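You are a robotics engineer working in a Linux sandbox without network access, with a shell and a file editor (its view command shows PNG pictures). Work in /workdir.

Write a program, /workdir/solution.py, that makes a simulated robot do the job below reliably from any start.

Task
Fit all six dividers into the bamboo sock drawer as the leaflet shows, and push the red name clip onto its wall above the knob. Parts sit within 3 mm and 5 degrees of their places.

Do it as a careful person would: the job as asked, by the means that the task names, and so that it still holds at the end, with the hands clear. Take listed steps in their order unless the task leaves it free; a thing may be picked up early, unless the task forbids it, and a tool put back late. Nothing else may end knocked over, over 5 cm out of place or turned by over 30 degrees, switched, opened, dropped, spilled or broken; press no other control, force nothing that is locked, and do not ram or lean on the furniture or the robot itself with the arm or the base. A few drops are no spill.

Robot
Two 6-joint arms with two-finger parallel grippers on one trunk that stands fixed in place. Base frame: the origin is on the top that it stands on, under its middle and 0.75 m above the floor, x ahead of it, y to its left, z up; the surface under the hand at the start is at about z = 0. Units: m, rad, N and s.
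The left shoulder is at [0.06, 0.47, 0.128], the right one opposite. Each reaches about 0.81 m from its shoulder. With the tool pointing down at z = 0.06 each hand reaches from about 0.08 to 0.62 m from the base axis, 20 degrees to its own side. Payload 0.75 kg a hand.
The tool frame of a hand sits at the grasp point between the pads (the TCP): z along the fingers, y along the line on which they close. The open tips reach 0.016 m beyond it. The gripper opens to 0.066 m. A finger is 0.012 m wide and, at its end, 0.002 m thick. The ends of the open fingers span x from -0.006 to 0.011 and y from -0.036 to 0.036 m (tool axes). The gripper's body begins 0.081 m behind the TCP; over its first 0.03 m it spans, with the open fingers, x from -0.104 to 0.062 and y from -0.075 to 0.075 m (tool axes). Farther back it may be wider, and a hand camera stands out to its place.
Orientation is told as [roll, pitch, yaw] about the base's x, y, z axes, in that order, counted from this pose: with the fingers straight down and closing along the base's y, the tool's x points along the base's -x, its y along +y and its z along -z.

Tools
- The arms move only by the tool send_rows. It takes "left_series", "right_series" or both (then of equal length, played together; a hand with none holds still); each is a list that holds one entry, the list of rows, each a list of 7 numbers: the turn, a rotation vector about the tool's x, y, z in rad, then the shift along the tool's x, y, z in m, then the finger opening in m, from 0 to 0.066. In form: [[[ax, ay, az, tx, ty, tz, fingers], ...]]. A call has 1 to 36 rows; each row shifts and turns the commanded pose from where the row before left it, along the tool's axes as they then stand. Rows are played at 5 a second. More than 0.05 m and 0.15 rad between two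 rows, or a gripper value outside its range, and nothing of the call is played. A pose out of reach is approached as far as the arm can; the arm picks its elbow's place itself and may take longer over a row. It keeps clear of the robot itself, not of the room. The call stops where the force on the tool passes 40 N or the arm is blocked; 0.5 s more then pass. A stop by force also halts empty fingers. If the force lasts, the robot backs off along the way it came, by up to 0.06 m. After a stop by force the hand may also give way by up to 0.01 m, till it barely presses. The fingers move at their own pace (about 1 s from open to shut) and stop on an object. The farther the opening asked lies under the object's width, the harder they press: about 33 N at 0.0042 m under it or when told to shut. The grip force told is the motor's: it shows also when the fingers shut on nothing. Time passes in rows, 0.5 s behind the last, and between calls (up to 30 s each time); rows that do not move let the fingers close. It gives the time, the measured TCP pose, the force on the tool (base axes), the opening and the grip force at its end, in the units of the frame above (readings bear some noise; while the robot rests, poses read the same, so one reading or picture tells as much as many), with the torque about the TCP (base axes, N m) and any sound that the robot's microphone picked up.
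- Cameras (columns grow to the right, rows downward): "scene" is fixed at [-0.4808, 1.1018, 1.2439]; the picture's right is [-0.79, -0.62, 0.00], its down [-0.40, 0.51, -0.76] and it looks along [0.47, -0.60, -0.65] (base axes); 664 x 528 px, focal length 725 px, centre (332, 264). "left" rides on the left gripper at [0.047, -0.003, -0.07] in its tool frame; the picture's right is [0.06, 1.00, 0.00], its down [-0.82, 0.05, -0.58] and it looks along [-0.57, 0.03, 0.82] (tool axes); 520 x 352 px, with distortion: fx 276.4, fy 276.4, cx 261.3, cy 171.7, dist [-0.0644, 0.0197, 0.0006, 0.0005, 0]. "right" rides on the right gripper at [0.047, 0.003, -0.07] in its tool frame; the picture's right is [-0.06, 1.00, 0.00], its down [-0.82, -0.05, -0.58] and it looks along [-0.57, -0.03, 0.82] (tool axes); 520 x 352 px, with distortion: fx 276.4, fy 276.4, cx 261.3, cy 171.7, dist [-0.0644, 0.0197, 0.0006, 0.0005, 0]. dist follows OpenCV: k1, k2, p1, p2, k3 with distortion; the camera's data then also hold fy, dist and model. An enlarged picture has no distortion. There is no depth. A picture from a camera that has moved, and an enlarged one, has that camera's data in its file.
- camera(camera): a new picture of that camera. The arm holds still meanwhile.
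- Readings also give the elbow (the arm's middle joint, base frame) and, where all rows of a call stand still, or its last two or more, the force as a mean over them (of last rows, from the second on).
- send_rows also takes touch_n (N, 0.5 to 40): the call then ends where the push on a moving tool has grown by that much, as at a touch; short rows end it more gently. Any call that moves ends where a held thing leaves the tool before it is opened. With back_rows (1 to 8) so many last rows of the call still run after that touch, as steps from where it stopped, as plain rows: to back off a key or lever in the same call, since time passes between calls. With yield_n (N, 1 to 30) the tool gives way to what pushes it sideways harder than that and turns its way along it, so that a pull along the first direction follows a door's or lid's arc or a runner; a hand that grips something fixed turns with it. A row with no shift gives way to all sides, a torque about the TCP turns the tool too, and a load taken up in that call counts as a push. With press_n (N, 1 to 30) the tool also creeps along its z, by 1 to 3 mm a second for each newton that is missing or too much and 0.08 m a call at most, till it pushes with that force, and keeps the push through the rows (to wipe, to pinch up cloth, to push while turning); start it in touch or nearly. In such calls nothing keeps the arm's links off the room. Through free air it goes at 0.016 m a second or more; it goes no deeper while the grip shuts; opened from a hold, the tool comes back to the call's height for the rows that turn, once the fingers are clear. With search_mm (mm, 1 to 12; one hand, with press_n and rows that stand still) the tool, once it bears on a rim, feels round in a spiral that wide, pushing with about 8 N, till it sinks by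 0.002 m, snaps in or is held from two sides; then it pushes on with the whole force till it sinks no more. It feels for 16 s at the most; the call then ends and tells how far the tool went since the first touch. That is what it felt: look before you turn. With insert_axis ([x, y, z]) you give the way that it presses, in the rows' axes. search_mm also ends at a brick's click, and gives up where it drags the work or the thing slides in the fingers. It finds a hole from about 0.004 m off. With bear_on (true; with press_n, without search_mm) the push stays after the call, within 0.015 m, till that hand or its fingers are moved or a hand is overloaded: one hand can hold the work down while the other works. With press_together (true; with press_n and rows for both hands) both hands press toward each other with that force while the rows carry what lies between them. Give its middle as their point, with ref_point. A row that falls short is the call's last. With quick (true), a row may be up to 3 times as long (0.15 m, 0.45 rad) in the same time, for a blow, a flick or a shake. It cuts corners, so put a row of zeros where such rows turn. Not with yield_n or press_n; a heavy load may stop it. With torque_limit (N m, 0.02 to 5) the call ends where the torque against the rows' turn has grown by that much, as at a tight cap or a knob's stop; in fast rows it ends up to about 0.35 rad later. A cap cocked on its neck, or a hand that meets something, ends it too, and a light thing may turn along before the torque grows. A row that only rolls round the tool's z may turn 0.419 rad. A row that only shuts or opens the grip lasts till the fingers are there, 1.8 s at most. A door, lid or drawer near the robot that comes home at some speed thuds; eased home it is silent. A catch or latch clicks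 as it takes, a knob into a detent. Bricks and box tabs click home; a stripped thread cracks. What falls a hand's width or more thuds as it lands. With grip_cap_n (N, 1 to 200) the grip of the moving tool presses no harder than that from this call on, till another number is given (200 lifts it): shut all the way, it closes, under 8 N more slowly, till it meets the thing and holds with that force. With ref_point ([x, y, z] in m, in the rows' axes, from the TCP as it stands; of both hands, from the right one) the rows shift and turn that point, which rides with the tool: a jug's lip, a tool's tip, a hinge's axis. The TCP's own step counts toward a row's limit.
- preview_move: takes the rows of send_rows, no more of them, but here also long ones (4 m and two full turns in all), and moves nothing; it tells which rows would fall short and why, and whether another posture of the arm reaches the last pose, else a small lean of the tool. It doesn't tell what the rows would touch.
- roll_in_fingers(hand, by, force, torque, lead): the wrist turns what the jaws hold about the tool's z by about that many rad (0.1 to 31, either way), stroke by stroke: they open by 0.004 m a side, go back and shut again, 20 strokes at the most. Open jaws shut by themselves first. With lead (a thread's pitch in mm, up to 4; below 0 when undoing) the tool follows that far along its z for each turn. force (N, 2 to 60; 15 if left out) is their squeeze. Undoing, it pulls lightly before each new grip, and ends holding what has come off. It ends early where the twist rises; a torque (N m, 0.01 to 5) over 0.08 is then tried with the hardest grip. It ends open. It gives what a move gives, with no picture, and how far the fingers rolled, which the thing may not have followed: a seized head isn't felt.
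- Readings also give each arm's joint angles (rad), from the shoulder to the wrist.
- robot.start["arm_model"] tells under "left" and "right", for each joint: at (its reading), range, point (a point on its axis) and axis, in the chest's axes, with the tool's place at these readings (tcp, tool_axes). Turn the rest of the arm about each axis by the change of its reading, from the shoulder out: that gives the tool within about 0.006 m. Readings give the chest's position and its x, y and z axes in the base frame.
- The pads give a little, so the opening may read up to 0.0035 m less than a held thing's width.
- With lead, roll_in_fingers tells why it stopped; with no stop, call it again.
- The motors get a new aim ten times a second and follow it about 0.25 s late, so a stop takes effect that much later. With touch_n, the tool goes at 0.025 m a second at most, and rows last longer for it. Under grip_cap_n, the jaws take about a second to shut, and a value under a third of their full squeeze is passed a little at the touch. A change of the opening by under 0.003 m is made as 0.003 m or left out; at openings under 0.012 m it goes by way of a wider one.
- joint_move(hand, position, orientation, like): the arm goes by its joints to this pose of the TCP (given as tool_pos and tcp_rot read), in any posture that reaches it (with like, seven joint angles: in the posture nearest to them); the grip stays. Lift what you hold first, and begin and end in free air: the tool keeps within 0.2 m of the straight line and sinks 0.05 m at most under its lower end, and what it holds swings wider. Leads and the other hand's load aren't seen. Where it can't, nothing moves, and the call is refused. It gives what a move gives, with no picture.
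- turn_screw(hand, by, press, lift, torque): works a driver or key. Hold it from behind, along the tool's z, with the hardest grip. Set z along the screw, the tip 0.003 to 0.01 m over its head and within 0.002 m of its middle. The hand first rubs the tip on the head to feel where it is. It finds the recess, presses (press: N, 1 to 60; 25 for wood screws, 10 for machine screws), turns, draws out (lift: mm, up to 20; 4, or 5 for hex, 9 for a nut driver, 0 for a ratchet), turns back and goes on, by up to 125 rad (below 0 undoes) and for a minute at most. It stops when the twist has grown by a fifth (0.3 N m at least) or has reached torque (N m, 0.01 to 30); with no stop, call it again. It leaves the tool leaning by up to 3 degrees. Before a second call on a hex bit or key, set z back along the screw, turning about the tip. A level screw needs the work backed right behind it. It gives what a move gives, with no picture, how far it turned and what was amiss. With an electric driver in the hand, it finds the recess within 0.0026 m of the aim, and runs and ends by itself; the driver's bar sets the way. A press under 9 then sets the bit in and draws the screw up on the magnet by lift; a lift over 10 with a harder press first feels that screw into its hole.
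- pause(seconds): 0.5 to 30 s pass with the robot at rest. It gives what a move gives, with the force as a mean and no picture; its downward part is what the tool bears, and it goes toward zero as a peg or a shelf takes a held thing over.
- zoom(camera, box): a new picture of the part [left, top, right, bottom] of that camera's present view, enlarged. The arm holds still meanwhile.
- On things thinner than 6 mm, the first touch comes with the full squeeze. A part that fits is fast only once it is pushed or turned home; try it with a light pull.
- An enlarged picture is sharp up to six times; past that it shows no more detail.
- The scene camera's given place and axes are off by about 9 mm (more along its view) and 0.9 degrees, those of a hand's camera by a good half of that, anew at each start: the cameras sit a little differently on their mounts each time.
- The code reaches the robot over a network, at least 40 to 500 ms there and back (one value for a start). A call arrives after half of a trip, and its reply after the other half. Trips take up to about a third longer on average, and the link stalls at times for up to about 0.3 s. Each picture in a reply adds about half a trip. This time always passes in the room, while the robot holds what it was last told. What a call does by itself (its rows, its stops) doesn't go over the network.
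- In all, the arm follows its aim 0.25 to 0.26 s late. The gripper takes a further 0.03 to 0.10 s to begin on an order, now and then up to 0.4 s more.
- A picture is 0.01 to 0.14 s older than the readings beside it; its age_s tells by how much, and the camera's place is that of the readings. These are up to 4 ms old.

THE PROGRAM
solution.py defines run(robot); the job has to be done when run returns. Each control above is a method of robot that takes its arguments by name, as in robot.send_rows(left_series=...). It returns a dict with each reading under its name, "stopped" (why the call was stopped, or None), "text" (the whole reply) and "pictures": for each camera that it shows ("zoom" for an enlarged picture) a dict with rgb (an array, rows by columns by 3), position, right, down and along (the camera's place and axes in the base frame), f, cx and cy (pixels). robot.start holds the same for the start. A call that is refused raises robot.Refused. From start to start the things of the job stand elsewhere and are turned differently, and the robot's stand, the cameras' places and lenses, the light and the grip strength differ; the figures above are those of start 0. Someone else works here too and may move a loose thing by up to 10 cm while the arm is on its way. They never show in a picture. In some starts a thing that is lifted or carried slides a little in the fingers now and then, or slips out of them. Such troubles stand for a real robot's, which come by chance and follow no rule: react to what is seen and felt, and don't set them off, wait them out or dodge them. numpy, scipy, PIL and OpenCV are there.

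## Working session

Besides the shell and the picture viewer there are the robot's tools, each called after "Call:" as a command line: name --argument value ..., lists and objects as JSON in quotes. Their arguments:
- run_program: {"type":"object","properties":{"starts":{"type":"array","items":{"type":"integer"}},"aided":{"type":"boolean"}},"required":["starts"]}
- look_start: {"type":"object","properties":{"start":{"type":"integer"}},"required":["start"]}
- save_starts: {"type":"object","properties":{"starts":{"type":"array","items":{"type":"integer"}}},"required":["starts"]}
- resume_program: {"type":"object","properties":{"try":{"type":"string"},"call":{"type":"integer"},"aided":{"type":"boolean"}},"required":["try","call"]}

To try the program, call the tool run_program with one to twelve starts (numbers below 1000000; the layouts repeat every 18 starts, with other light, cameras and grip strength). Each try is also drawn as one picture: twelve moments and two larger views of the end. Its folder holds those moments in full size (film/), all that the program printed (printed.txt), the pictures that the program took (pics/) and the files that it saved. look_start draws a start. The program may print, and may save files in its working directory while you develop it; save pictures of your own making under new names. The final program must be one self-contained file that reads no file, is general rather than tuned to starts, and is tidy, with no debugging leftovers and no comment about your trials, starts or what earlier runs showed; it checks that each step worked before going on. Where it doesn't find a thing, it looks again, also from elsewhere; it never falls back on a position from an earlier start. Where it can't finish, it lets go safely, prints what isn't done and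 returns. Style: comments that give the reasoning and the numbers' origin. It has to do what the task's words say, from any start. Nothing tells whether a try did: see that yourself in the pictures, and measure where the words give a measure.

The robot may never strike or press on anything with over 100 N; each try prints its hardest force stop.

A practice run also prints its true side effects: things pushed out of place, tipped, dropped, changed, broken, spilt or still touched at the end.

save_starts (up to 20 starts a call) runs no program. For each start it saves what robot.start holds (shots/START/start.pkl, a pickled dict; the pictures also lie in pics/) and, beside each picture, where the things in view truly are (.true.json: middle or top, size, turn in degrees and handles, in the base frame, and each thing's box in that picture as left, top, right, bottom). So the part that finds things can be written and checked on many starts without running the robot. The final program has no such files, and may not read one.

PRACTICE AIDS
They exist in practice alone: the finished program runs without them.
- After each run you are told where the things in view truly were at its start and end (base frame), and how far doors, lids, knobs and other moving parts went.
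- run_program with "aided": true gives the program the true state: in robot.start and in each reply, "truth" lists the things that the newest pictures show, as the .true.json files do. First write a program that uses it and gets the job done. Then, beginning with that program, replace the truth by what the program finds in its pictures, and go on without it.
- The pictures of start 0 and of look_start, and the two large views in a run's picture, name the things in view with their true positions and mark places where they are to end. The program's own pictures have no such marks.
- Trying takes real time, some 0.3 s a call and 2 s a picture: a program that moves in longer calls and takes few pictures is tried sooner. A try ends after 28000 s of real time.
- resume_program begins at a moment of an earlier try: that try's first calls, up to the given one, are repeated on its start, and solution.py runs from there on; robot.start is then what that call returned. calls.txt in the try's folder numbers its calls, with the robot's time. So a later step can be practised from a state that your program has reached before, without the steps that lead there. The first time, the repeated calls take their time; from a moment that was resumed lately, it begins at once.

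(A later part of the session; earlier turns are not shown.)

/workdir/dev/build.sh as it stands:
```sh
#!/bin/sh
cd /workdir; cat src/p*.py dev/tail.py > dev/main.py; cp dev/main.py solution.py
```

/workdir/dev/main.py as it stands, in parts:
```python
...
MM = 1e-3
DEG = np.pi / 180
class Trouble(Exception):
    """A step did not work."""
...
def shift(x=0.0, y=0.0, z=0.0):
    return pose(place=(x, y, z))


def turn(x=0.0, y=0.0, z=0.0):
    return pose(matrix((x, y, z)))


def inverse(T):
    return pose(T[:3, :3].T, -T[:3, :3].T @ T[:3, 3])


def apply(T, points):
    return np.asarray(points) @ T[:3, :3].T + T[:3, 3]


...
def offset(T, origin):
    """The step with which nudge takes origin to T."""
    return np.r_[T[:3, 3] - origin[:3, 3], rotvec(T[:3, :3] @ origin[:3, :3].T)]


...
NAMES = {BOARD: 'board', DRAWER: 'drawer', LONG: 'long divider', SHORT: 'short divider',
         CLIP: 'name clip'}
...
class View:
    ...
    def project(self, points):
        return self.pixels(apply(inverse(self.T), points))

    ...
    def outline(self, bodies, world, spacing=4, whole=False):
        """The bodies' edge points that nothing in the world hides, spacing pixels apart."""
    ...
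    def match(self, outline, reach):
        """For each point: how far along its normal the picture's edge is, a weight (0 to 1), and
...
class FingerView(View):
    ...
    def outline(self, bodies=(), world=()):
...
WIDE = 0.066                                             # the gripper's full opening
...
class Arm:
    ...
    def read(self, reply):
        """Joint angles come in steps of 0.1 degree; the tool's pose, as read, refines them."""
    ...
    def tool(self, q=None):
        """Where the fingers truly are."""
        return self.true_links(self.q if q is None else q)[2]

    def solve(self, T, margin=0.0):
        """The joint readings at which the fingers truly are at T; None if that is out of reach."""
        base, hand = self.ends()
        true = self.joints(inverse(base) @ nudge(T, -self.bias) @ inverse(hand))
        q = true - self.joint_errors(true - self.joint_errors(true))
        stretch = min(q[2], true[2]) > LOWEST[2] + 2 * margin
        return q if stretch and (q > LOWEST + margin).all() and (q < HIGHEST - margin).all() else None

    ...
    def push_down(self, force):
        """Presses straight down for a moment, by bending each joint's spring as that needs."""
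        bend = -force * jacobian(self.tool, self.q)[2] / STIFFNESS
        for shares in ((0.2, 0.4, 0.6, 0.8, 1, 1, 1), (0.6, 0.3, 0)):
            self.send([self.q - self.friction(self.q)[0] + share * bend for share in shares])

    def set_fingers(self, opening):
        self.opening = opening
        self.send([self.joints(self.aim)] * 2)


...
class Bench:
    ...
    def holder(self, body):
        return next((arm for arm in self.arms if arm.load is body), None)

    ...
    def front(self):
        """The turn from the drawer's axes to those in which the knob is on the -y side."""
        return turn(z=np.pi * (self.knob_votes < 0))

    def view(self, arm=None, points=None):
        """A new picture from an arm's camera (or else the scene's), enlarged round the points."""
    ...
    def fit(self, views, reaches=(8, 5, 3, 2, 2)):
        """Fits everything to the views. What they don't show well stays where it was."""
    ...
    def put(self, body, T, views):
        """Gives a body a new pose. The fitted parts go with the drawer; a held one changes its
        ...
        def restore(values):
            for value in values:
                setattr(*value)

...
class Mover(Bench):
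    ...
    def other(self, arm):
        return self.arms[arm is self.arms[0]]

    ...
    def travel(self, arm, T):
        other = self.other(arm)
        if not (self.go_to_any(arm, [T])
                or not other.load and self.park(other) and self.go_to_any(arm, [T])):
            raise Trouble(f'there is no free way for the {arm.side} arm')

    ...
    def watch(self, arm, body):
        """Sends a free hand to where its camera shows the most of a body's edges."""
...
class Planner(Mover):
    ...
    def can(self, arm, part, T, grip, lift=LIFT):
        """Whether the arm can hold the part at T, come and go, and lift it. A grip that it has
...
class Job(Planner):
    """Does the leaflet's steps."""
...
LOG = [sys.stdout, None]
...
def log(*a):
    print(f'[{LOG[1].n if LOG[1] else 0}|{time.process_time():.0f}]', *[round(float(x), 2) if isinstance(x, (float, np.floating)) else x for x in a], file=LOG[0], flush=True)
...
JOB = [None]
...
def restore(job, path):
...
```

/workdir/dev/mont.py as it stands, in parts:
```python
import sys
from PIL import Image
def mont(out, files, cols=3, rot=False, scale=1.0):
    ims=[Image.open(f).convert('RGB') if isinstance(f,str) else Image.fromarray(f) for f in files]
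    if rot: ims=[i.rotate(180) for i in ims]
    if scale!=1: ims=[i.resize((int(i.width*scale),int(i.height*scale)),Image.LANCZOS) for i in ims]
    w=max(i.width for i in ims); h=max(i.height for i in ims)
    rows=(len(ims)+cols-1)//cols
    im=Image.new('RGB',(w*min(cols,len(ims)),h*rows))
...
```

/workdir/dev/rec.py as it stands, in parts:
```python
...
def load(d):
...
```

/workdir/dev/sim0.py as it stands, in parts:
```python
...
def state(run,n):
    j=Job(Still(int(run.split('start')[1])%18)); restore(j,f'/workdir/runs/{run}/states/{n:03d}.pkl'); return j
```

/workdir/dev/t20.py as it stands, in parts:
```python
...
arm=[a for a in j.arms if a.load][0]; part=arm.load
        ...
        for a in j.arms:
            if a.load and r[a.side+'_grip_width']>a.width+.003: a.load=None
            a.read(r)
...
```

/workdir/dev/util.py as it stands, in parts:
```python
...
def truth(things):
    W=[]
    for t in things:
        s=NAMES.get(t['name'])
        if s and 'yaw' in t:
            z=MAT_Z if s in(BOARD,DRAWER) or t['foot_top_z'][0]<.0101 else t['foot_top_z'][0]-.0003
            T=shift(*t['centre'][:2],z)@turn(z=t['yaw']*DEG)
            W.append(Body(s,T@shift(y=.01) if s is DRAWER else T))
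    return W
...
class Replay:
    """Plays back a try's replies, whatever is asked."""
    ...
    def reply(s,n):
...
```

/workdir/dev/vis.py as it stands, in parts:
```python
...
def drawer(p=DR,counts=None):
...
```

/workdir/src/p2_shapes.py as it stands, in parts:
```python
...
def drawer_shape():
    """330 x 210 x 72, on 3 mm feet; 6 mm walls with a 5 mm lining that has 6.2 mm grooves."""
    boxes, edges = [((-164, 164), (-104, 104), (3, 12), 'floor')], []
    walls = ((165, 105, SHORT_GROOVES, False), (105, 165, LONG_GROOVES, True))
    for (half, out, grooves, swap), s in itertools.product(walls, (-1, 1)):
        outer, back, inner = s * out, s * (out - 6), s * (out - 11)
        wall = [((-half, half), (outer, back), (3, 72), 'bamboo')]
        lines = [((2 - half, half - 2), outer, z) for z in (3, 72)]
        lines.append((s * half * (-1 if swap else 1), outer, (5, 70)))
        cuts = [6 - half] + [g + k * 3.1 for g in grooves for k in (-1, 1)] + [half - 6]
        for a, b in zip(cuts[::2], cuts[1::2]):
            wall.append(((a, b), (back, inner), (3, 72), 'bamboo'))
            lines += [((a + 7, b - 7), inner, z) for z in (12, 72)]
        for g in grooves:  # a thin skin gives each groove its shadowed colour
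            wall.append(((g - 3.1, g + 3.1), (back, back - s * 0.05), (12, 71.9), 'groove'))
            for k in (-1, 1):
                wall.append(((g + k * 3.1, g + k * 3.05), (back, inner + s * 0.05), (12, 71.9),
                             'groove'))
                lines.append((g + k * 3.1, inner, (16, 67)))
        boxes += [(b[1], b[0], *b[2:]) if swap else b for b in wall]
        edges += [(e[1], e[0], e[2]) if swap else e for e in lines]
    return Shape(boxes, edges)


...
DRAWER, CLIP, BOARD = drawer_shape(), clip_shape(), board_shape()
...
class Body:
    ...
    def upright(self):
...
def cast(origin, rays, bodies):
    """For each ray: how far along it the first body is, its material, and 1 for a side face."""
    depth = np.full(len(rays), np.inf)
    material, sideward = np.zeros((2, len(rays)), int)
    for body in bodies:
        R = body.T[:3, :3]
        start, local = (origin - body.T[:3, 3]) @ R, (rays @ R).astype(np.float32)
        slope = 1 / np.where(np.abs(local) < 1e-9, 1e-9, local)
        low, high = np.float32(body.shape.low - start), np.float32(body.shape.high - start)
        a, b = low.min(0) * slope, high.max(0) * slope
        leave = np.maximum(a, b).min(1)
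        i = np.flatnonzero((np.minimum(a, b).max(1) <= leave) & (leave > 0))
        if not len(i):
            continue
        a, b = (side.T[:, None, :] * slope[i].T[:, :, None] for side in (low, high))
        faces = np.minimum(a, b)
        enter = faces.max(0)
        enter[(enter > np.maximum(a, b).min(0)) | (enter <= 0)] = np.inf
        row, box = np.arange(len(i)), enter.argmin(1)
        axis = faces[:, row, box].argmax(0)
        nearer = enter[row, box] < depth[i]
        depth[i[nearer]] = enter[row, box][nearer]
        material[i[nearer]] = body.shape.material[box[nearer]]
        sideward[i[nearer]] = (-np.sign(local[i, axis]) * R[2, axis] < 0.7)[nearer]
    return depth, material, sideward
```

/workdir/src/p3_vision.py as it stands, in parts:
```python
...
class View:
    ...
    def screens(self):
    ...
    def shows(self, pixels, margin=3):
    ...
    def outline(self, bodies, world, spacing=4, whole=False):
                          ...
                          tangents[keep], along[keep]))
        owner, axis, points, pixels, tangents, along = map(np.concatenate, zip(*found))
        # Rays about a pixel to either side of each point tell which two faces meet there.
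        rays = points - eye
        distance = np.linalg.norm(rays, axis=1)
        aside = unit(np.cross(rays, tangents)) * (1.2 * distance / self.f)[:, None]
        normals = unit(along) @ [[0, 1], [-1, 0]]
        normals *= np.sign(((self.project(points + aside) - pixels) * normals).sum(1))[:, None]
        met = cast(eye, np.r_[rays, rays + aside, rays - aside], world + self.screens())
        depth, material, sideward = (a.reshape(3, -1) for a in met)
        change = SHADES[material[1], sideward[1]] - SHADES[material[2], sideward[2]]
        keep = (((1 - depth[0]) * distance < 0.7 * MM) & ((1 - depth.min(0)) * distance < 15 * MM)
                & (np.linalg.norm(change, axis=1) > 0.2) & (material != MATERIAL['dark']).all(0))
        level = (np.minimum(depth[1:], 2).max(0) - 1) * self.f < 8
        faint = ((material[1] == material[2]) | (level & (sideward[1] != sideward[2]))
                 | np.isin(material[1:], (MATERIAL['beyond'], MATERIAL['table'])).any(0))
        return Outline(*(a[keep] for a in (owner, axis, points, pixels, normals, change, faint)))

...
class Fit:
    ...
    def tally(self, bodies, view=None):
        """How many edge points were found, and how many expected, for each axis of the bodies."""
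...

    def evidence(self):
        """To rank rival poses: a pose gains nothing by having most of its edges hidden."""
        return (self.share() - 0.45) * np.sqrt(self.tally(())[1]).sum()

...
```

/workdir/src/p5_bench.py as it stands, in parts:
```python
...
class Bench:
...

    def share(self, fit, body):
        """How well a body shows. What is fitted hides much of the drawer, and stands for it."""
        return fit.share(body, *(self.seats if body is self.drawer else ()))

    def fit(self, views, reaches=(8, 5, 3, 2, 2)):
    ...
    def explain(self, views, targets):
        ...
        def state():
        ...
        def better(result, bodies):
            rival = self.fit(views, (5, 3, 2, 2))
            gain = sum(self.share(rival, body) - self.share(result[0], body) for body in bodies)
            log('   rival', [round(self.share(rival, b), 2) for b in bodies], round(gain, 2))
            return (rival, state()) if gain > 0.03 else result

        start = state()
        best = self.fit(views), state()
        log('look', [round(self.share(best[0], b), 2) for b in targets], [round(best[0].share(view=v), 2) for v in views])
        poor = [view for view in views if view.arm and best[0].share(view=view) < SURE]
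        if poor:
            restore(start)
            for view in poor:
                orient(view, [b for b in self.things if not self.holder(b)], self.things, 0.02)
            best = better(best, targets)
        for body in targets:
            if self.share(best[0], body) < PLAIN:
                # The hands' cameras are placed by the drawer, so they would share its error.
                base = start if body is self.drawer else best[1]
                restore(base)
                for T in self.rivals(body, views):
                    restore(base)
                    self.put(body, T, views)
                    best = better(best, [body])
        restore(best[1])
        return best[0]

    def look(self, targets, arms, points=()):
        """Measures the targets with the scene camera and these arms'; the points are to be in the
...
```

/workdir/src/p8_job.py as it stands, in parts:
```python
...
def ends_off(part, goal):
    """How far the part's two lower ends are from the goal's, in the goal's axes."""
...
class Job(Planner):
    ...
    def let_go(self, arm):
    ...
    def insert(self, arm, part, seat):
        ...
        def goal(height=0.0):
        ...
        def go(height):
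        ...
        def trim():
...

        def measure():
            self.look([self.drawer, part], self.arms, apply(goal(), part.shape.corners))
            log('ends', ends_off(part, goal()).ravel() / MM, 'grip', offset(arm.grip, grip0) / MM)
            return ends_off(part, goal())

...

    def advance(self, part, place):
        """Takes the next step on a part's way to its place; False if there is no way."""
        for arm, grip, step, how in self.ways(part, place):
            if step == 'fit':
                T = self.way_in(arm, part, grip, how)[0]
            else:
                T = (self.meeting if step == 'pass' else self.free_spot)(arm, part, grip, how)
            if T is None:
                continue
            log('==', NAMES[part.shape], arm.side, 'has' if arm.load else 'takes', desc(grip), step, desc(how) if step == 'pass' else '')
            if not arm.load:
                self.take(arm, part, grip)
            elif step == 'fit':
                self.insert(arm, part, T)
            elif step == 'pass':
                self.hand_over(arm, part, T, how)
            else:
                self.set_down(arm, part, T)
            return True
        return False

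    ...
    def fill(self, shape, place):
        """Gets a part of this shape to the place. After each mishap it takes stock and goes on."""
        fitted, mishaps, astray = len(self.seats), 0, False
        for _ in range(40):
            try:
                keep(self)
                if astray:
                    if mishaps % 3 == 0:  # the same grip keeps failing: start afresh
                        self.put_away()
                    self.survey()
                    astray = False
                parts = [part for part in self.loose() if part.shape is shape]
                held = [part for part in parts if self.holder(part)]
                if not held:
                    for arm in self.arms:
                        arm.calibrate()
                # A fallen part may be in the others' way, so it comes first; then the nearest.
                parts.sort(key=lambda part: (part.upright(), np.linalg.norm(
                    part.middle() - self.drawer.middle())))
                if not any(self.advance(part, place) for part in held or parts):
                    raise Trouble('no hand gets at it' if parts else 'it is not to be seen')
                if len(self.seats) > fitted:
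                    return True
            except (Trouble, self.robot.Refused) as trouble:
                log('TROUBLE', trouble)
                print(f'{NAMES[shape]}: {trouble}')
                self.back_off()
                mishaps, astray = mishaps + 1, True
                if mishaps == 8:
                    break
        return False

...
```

View /tmp/v.png

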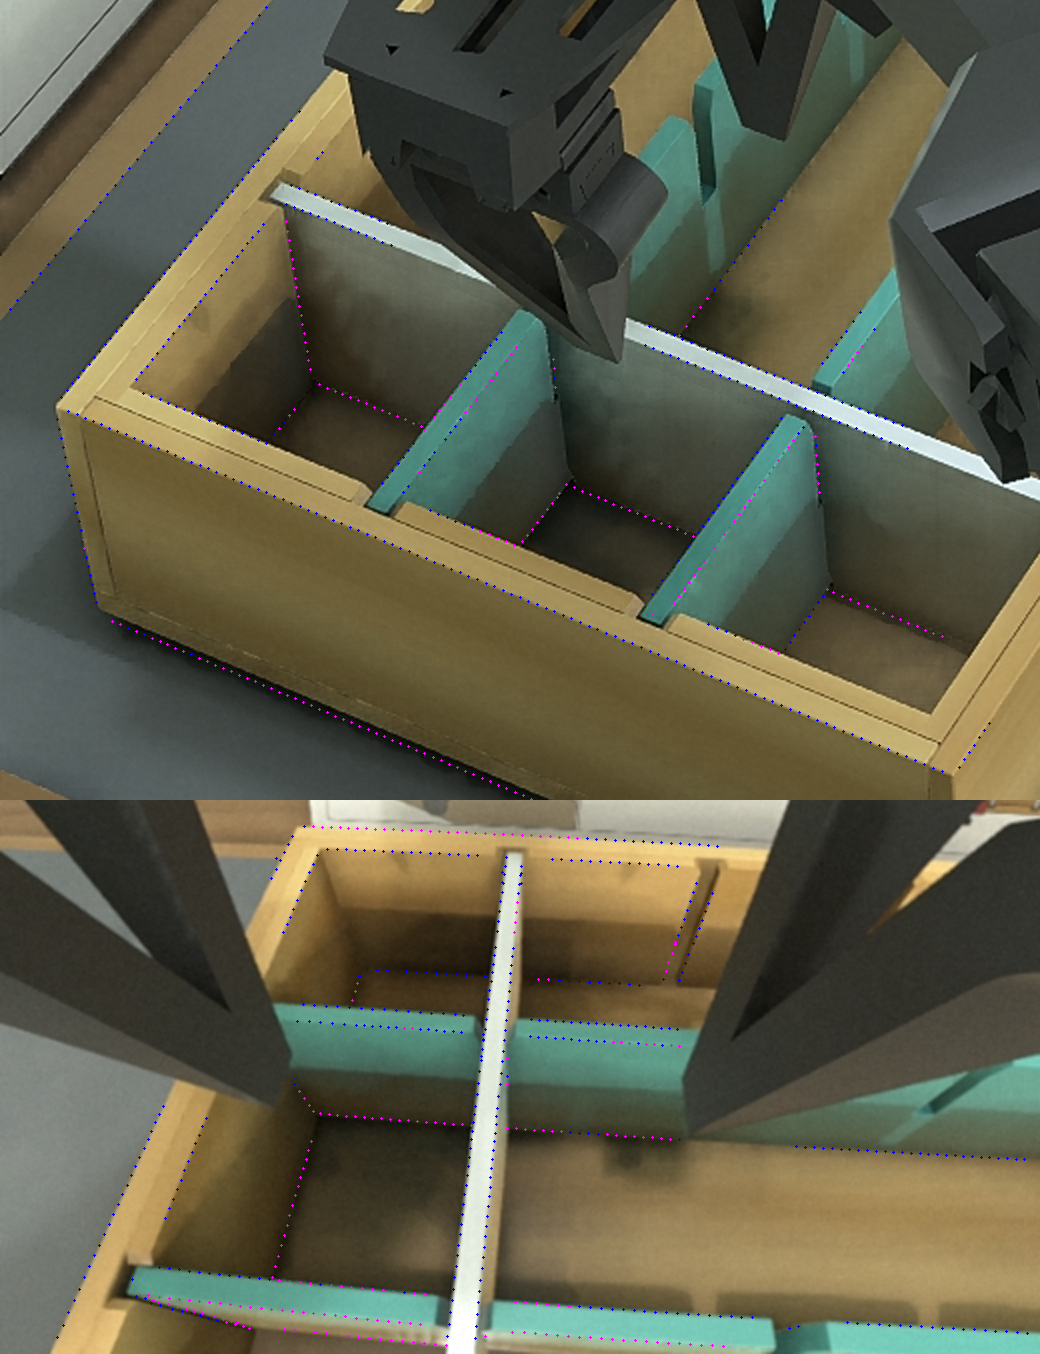

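```bash
cd /workdir/dev && cat > allooks.py <<'EOF'
"""Iterates over the insertion looks of a run: yields (job, views, part) before each is fitted."""
from sim0 import *
import glob,io
def insertion_looks(run,only=None):
    R=Replay(run); j=main.JOB[0]=Job(R); main.show=lambda *a:None
    ns=sorted(int(p[-7:-4]) for p in glob.glob(f'/workdir/runs/{run}/states/???.pkl'))
    fits={int(l[1:l.index('|')]) for l in open(f'/workdir/runs/{run}/log.txt') if '==' in l and ' has ' in l and ' fit' in l}
    for n,end in zip(ns,ns[1:]+[len(R.L)-1]):
        if n not in fits: continue
        restore(j,f'/workdir/runs/{run}/states/{n:03d}.pkl'); R.n=n
        part=[a.load for a in j.arms if a.load][0]
        if only and part.shape not in only: continue
        while R.n+3<=end:
            if R.L[R.n+1][1] not in('zoom','camera'):
                R.n+=1; r=R.reply(R.n)
                for a in j.arms:
                    if a.load and r[a.side+'_grip_width']>a.width+.003: a.load=None
                    a.read(r)
            else:
                yield j,[j.view(a) for a in [None,*j.arms]],part
def finish(j,views,part):
    if j.holder(part): j.put(part,part.T,views)
    for v in views[1:]:
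        v.arm.bias=np.zeros(6); v.arm.bias=offset(v.T@inverse(v.arm.mount),v.arm.tool())
EOF
cat > t21.py <<'EOF'
from allooks import *
main.LOG[0]=io.StringIO(); acc={}
for run in sys.argv[1:]:
    for k,(j,V,part) in enumerate(insertion_looks(run)):
        j.fit(V); finish(j,V,part)
        for b in [j.drawer,part]:
          for v in V:
            o=v.outline([b],j.things)
            if not len(o.points): continue
            gap,w,_=v.match(o,5); F=b.T@j.front() if b is j.drawer else b.T; L=apply(inverse(F),o.points)/MM
            sens=np.stack([((v.project(o.points+MM*F[:3,i])-o.pixels)*o.normals).sum(1) for i in range(3)],1)
            for l,a,g,ww,s in zip(L,o.axis,gap,w,sens):
                key=[round(abs(x),1) for x in l]; key[a]='*'
                if b is j.drawer and key[2]==3 and a==0: key[1]=round(l[1])
                if b is j.drawer and a==2 and key[0]!=165: key=['groove']
                acc.setdefault((NAMES[b.shape][:5],*key),[]).append((g,ww,*s))
for key,r in sorted(acc.items(),key=str):
    r=np.array(r); ok=r[:,1]>0.3; S=r[ok,2:]; g=r[ok,0]; x=np.zeros(3)
    for it in range(8):
        w=1/(1+(g-S@x)**2); x=np.linalg.solve(S.T@(w[:,None]*S)+np.eye(3),S.T@(w*g))
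    if len(r)>150 and (key[0] in('drawe','name ') or abs(x).max()>.3): print(*key,len(r),'hit %.2f'%np.mean(r[:,1]*(abs(r[:,0])<1.3)),x.round(1))
EOF
python t21.py 014_start27 014_start28 014_start21 014_start33
```

```text
Traceback (most recent call last):
  File "/workdir/dev/t21.py", line 16, in <module>
    acc.setdefault((NAMES[b.shape][:5],*key),[]).append((g,ww,*s))
                    ~~~~~^^^^^^^^^
KeyError: <main.Shape object at 0x7fe6a46674d0>
```

```bash
cd /workdir/dev && sed -i 's/^NAMES=/TRUE_NAMES=/; s/s=NAMES.get/s=TRUE_NAMES.get/' util.py && python t21.py 014_start27 014_start28 014_start21 014_start33
```

```text
drawe * -105 3.0 910 hit 0.19 [-0.  -0.9  2. ]
drawe * 105 3.0 5087 hit 0.36 [-0.   0.4  1.8]
drawe * 105.0 72.0 28231 hit 0.84 [-0.   0.  -0.1]
drawe * 94.0 12.0 7542 hit 0.63 [-0.  -0.1 -0.1]
drawe * 94.0 72.0 16855 hit 0.87 [ 0.  -0.   0.1]
drawe groove 25159 hit 0.74 [ 0. -0.  0.]
drawe 154.0 * 12.0 4833 hit 0.70 [-0.  0. -0.]
drawe 154.0 * 72.0 11344 hit 0.81 [-0.1  0.   0.2]
drawe 165.0 * 3.0 5270 hit 0.49 [0.3 0.  1.3]
drawe 165.0 * 72.0 18318 hit 0.77 [ 0.1 -0.  -0.1]
drawe 165.0 105.0 * 3033 hit 0.58 [ 0.2  0.  -0. ]
long  96.4 2.5 * 724 hit 0.84 [-0.1 -0.6 -0. ]
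name  * 9.0 0.0 623 hit 0.58 [-0.  -0.1  0.1]
name  * 9.0 26.0 736 hit 0.67 [-0.  -0.1 -0.2]
name  * 9.0 6.0 193 hit 0.91 [ 0.   0.1 -0.1]
name  * 9.1 6.0 218 hit 1.00 [ 0.   0.  -0.2]
name  20.0 9.0 * 184 hit 0.95 [-0.3 -0.2 -0. ]
name  24.0 * 23.0 257 hit 0.61 [ 0. -0. -0.]
name  24.0 * 26.0 687 hit 0.50 [-0.  -0.  -0.3]
name  24.0 5.9 * 526 hit 0.59 [0.1 0.1 0. ]
name  24.0 9.0 * 577 hit 0.56 [0.3 0.2 0. ]
short 35.2 2.5 * 863 hit 0.54 [ 0.2 -0.4  0. ]
```

```bash
cd /workdir && python - <<'EOF'
def sub(path, old, new):
    s=open(path).read(); assert old in s, old
    open(path,'w').write(s.replace(old,new))
p='src/p2_shapes.py'
sub(p,"on 3 mm feet","on 4.5 mm feet"); sub(p,"(3, 12), 'floor'","(4.5, 12), 'floor'"); sub(p,"(3, 72)","(4.5, 72)")
sub(p,'''    """For each ray: how far along it the first body is, its material, and 1 for a side face."""
    depth = np.full(len(rays), np.inf)
    material, sideward = np.zeros((2, len(rays)), int)
    for body in bodies:''','''    """For each ray: how far along it the first body is, that body's number, the material there,
    and 1 for a side face."""
    depth = np.full(len(rays), np.inf)
    met, material, sideward = np.zeros((3, len(rays)), int)
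    for number, body in enumerate(bodies, 1):''')
sub(p,'''        depth[i[nearer]] = enter[row, box][nearer]''','''        depth[i[nearer]], met[i[nearer]] = enter[row, box][nearer], number''')
sub(p,"return depth, material, sideward","return depth, met, material, sideward")
p='src/p3_vision.py'
sub(p,'''        met = cast(eye, np.r_[rays, rays + aside, rays - aside], world + self.screens())
        depth, material, sideward = (a.reshape(3, -1) for a in met)''','''        hits = cast(eye, np.r_[rays, rays + aside, rays - aside], world + self.screens())
        depth, met, material, sideward = (a.reshape(3, -1) for a in hits)''')
sub(p,'''        level = (np.minimum(depth[1:], 2).max(0) - 1) * self.f < 8
        faint = ((material[1] == material[2]) | (level & (sideward[1] != sideward[2]))''','''        joined = (np.minimum(depth[1:], 2).max(0) - 1) * self.f < 10  # neither face lies far behind
        faint = ((material[1] == material[2])
                 | joined & ((met[1] != met[2]) | (sideward[1] != sideward[2]))''')
sub(p,'''    def evidence(self):
        """To rank rival poses: a pose gains nothing by having most of its edges hidden."""
        return (self.share() - 0.45) * np.sqrt(self.tally(())[1]).sum()''','''    def evidence(self, *bodies):
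        """To rank rival poses: a pose gains nothing by having most of its edges hidden."""
        return (self.share(*bodies) - 0.45) * np.sqrt(self.tally(bodies)[1]).sum()''')
p='src/p5_bench.py'
sub(p,'''    def share(self, fit, body):
        """How well a body shows. What is fitted hides much of the drawer, and stands for it."""
        return fit.share(body, *(self.seats if body is self.drawer else ()))
''','''    def whole(self, body):
        """What is fitted hides much of the drawer, and so counts as a part of it."""
        return [body, *(self.seats if body is self.drawer else ())]

    def share(self, fit, body):
        return fit.share(*self.whole(body))
''')
sub(p,'''            gain = sum(self.share(rival, body) - self.share(result[0], body) for body in bodies)
            log('   rival', [round(self.share(rival, b), 2) for b in bodies], round(gain, 2))
            return (rival, state()) if gain > 0.03 else result''','''            gain = rival.evidence(*bodies) - result[0].evidence(*bodies)
            if gain > 0.5: log('   rival', rival.share(*bodies), round(gain, 2))
            return (rival, state()) if gain > 1 else result  # about 3 % more of its edges''')
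sub(p,"best = better(best, targets)","best = better(best, self.things)")
sub(p,"best = better(best, [body])","best = better(best, self.whole(body))")
p='src/p8_job.py'
s=open(p).read()
a=s.index('        def measure():'); b=s.index('    def advance(self')
s=s[:a]+'''        def creep(top, bottom):
            for height in np.arange(top - 4 * MM, bottom, -4 * MM):
                go(height)
                trim()

        def measure():
            self.look([self.drawer, part], self.arms, apply(goal(), part.shape.corners))
            log('ends', ends_off(part, goal()).ravel() / MM, 'grip', offset(arm.grip, grip0) / MM)
            return ends_off(part, goal())

        def line_up():
            for _ in range(4):
                trim()
                off = measure()
                if np.abs(off[:, :2]).max() < MM:  # the chamfers catch about 2.5 mm
                    break
            return off[:, 2].mean()

        grip0 = arm.grip
        self.travel(arm, goal(entry + 0.025) @ inverse(arm.grip))
        self.watch(self.other(arm), part)
        for _ in range(4):
            measure()
            if not self.can(arm, part, goal(), arm.grip, entry):
                return  # it has slid too far in the fingers; the next step changes the grip
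            go(entry + 6 * MM)
            creep(line_up(), entry)
            go(entry - 7 * MM)
            if measure()[:, 2].max() < entry - 2.5 * MM:  # both ends have entered
                break
            go(entry + 0.02)
        else:
            raise Trouble('it does not go in')
        if part.shape is CLIP:  # nothing guides it along the wall
            creep(entry - 7 * MM, 2 * MM)
            line_up()
        go(-MM)
        for force in (12, 26):  # push fits take up to 24 N
            if measure()[:, 2].min() > 2 * MM or part.shape is CLIP and force < 20:
                arm.push_down(force)
        self.let_go(arm)
        arm.set_fingers(WIDE)
        measure()

    def seat_of(self, part, place):
        """The place, turned as the part is, if it sits there. The walls hide a divider's ends,
        but then they also hold it along its length."""
        limits = np.array([2.2 if part.shape is CLIP else 8, 2.5, 2.2]) * MM
        for seat in (place, place @ turn(z=np.pi)):
            if (not self.holder(part) and part.T[2, 2] > np.cos(4.5 * DEG)
                    and (np.abs(ends_off(part, self.drawer.T @ seat)) < limits).all()):
                return seat
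        return None

'''+s[b:]
s=s.replace('''        fitted, mishaps, astray = len(self.seats), 0, False
        for _ in range(40):''','''        mishaps, astray = 0, False
        for _ in range(30):''')
s=s.replace('''                held = [part''','''                for part in parts:
                    if self.seat_of(part, place) is not None:
                        self.seats[part] = self.seat_of(part, place)
                        return True
                held = [part''')
s=s.replace('''                if len(self.seats) > fitted:
                    return True
''','')
open(p,'w').write(s)
EOF
cat >> dev/tail.py <<'EOF'
# induced drops, chosen by the start's folder name: see dev/drops.json
def _induce():
    import json, os
    table = json.load(open('/workdir/dev/drops.json')) if os.path.exists('/workdir/dev/drops.json') else {}
    if not table: return
    take, count = Job.take, {}
    def wrapped(self, arm, part, grip):
        rng = self.__dict__.setdefault('_rng', np.random.default_rng(int(abs(self.scene_lens['position'][0]) * 1e4)))
        name = NAMES[part.shape].split()[0]
        if self.holder(part) or not part.upright() or count.get(name, 0) >= table[name][0] or rng.random() > table[name][1]: return take(self, arm, part, grip)
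        line = arm.line
        def short_line(goal, pace=0.4):
            if not arm.load: return line(goal, pace)
            count[name] = count.get(name, 0) + 1
            h = rng.uniform(0.03, 0.07); log('INDUCED DROP', name, h)
            line(shift(z=h) @ arm.tool()); arm.set_fingers(arm.width + 0.012); arm.set_fingers(0.0)
        arm.line = short_line
        try: take(self, arm, part, grip)
        finally: del arm.line
    Job.take = wrapped
_run2 = run
def run(robot):
    _induce(); _run2(robot)
EOF
sh dev/build.sh; cd dev; python t20.py 014_start18 163 194 | grep -v -e bias -e drawer | tail -6;  python t20.py 014_start21 153 201 | grep -e ENDS -e look -e rival | tail -8
```

```text
ENDS [-0.3 -0.4 51.8 -0.3 -0.7 50.7]
[188|5] look [0.74, 0.74] [0.79, 0.61, 0.79]
[188|7]    rival 0.8 0.63
ENDS [ 0.2 -0.8  0.1  0.2 -0.6 -0.1]
[194|11] look [0.74, 0.84] [0.78, 0.78, 0.8]
ENDS [ 0.4 -0.5  0.   0.4 -0.4  0. ]
[183|4] look [0.81, 0.73] [0.79, 0.88, 0.71]
ENDS [ 1.1 -1.1 49.5  1.1 -0.2 50.8]
[190|11] look [0.74, 0.8] [0.74, 0.86, 0.68]
ENDS [ 0.2 -2.2  2.6  0.2 -1.1  0.5]
[195|12] look [0.75, 0.84] [0.75, 0.86, 0.69]
ENDS [ 2.6 -2.4  3.4  2.6 -0.5  0.7]
[201|13] look [0.8, 0.92] [0.77, 0.89, 0.81]
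ENDS [ 2.5 -0.1  0.3  2.5 -0.6  0.4]
```

```bash
cd /workdir && python - <<'EOF'
s=open('dev/tail.py').read(); open('dev/tail.py','w').write(s[:s.index('# induced drops')])
EOF
sh dev/build.sh; grep -c -i induce solution.py; cd dev; python kinsim.py 3
```

```text
0
start 3: l0/0; l0/0; r65/10; r66/20; r65/30; r89/60> l0/0; l0/0;   18s worst 11 ['insert', 'watch', 'go_to_any', 'sweep', 'right'] [True, True]
```

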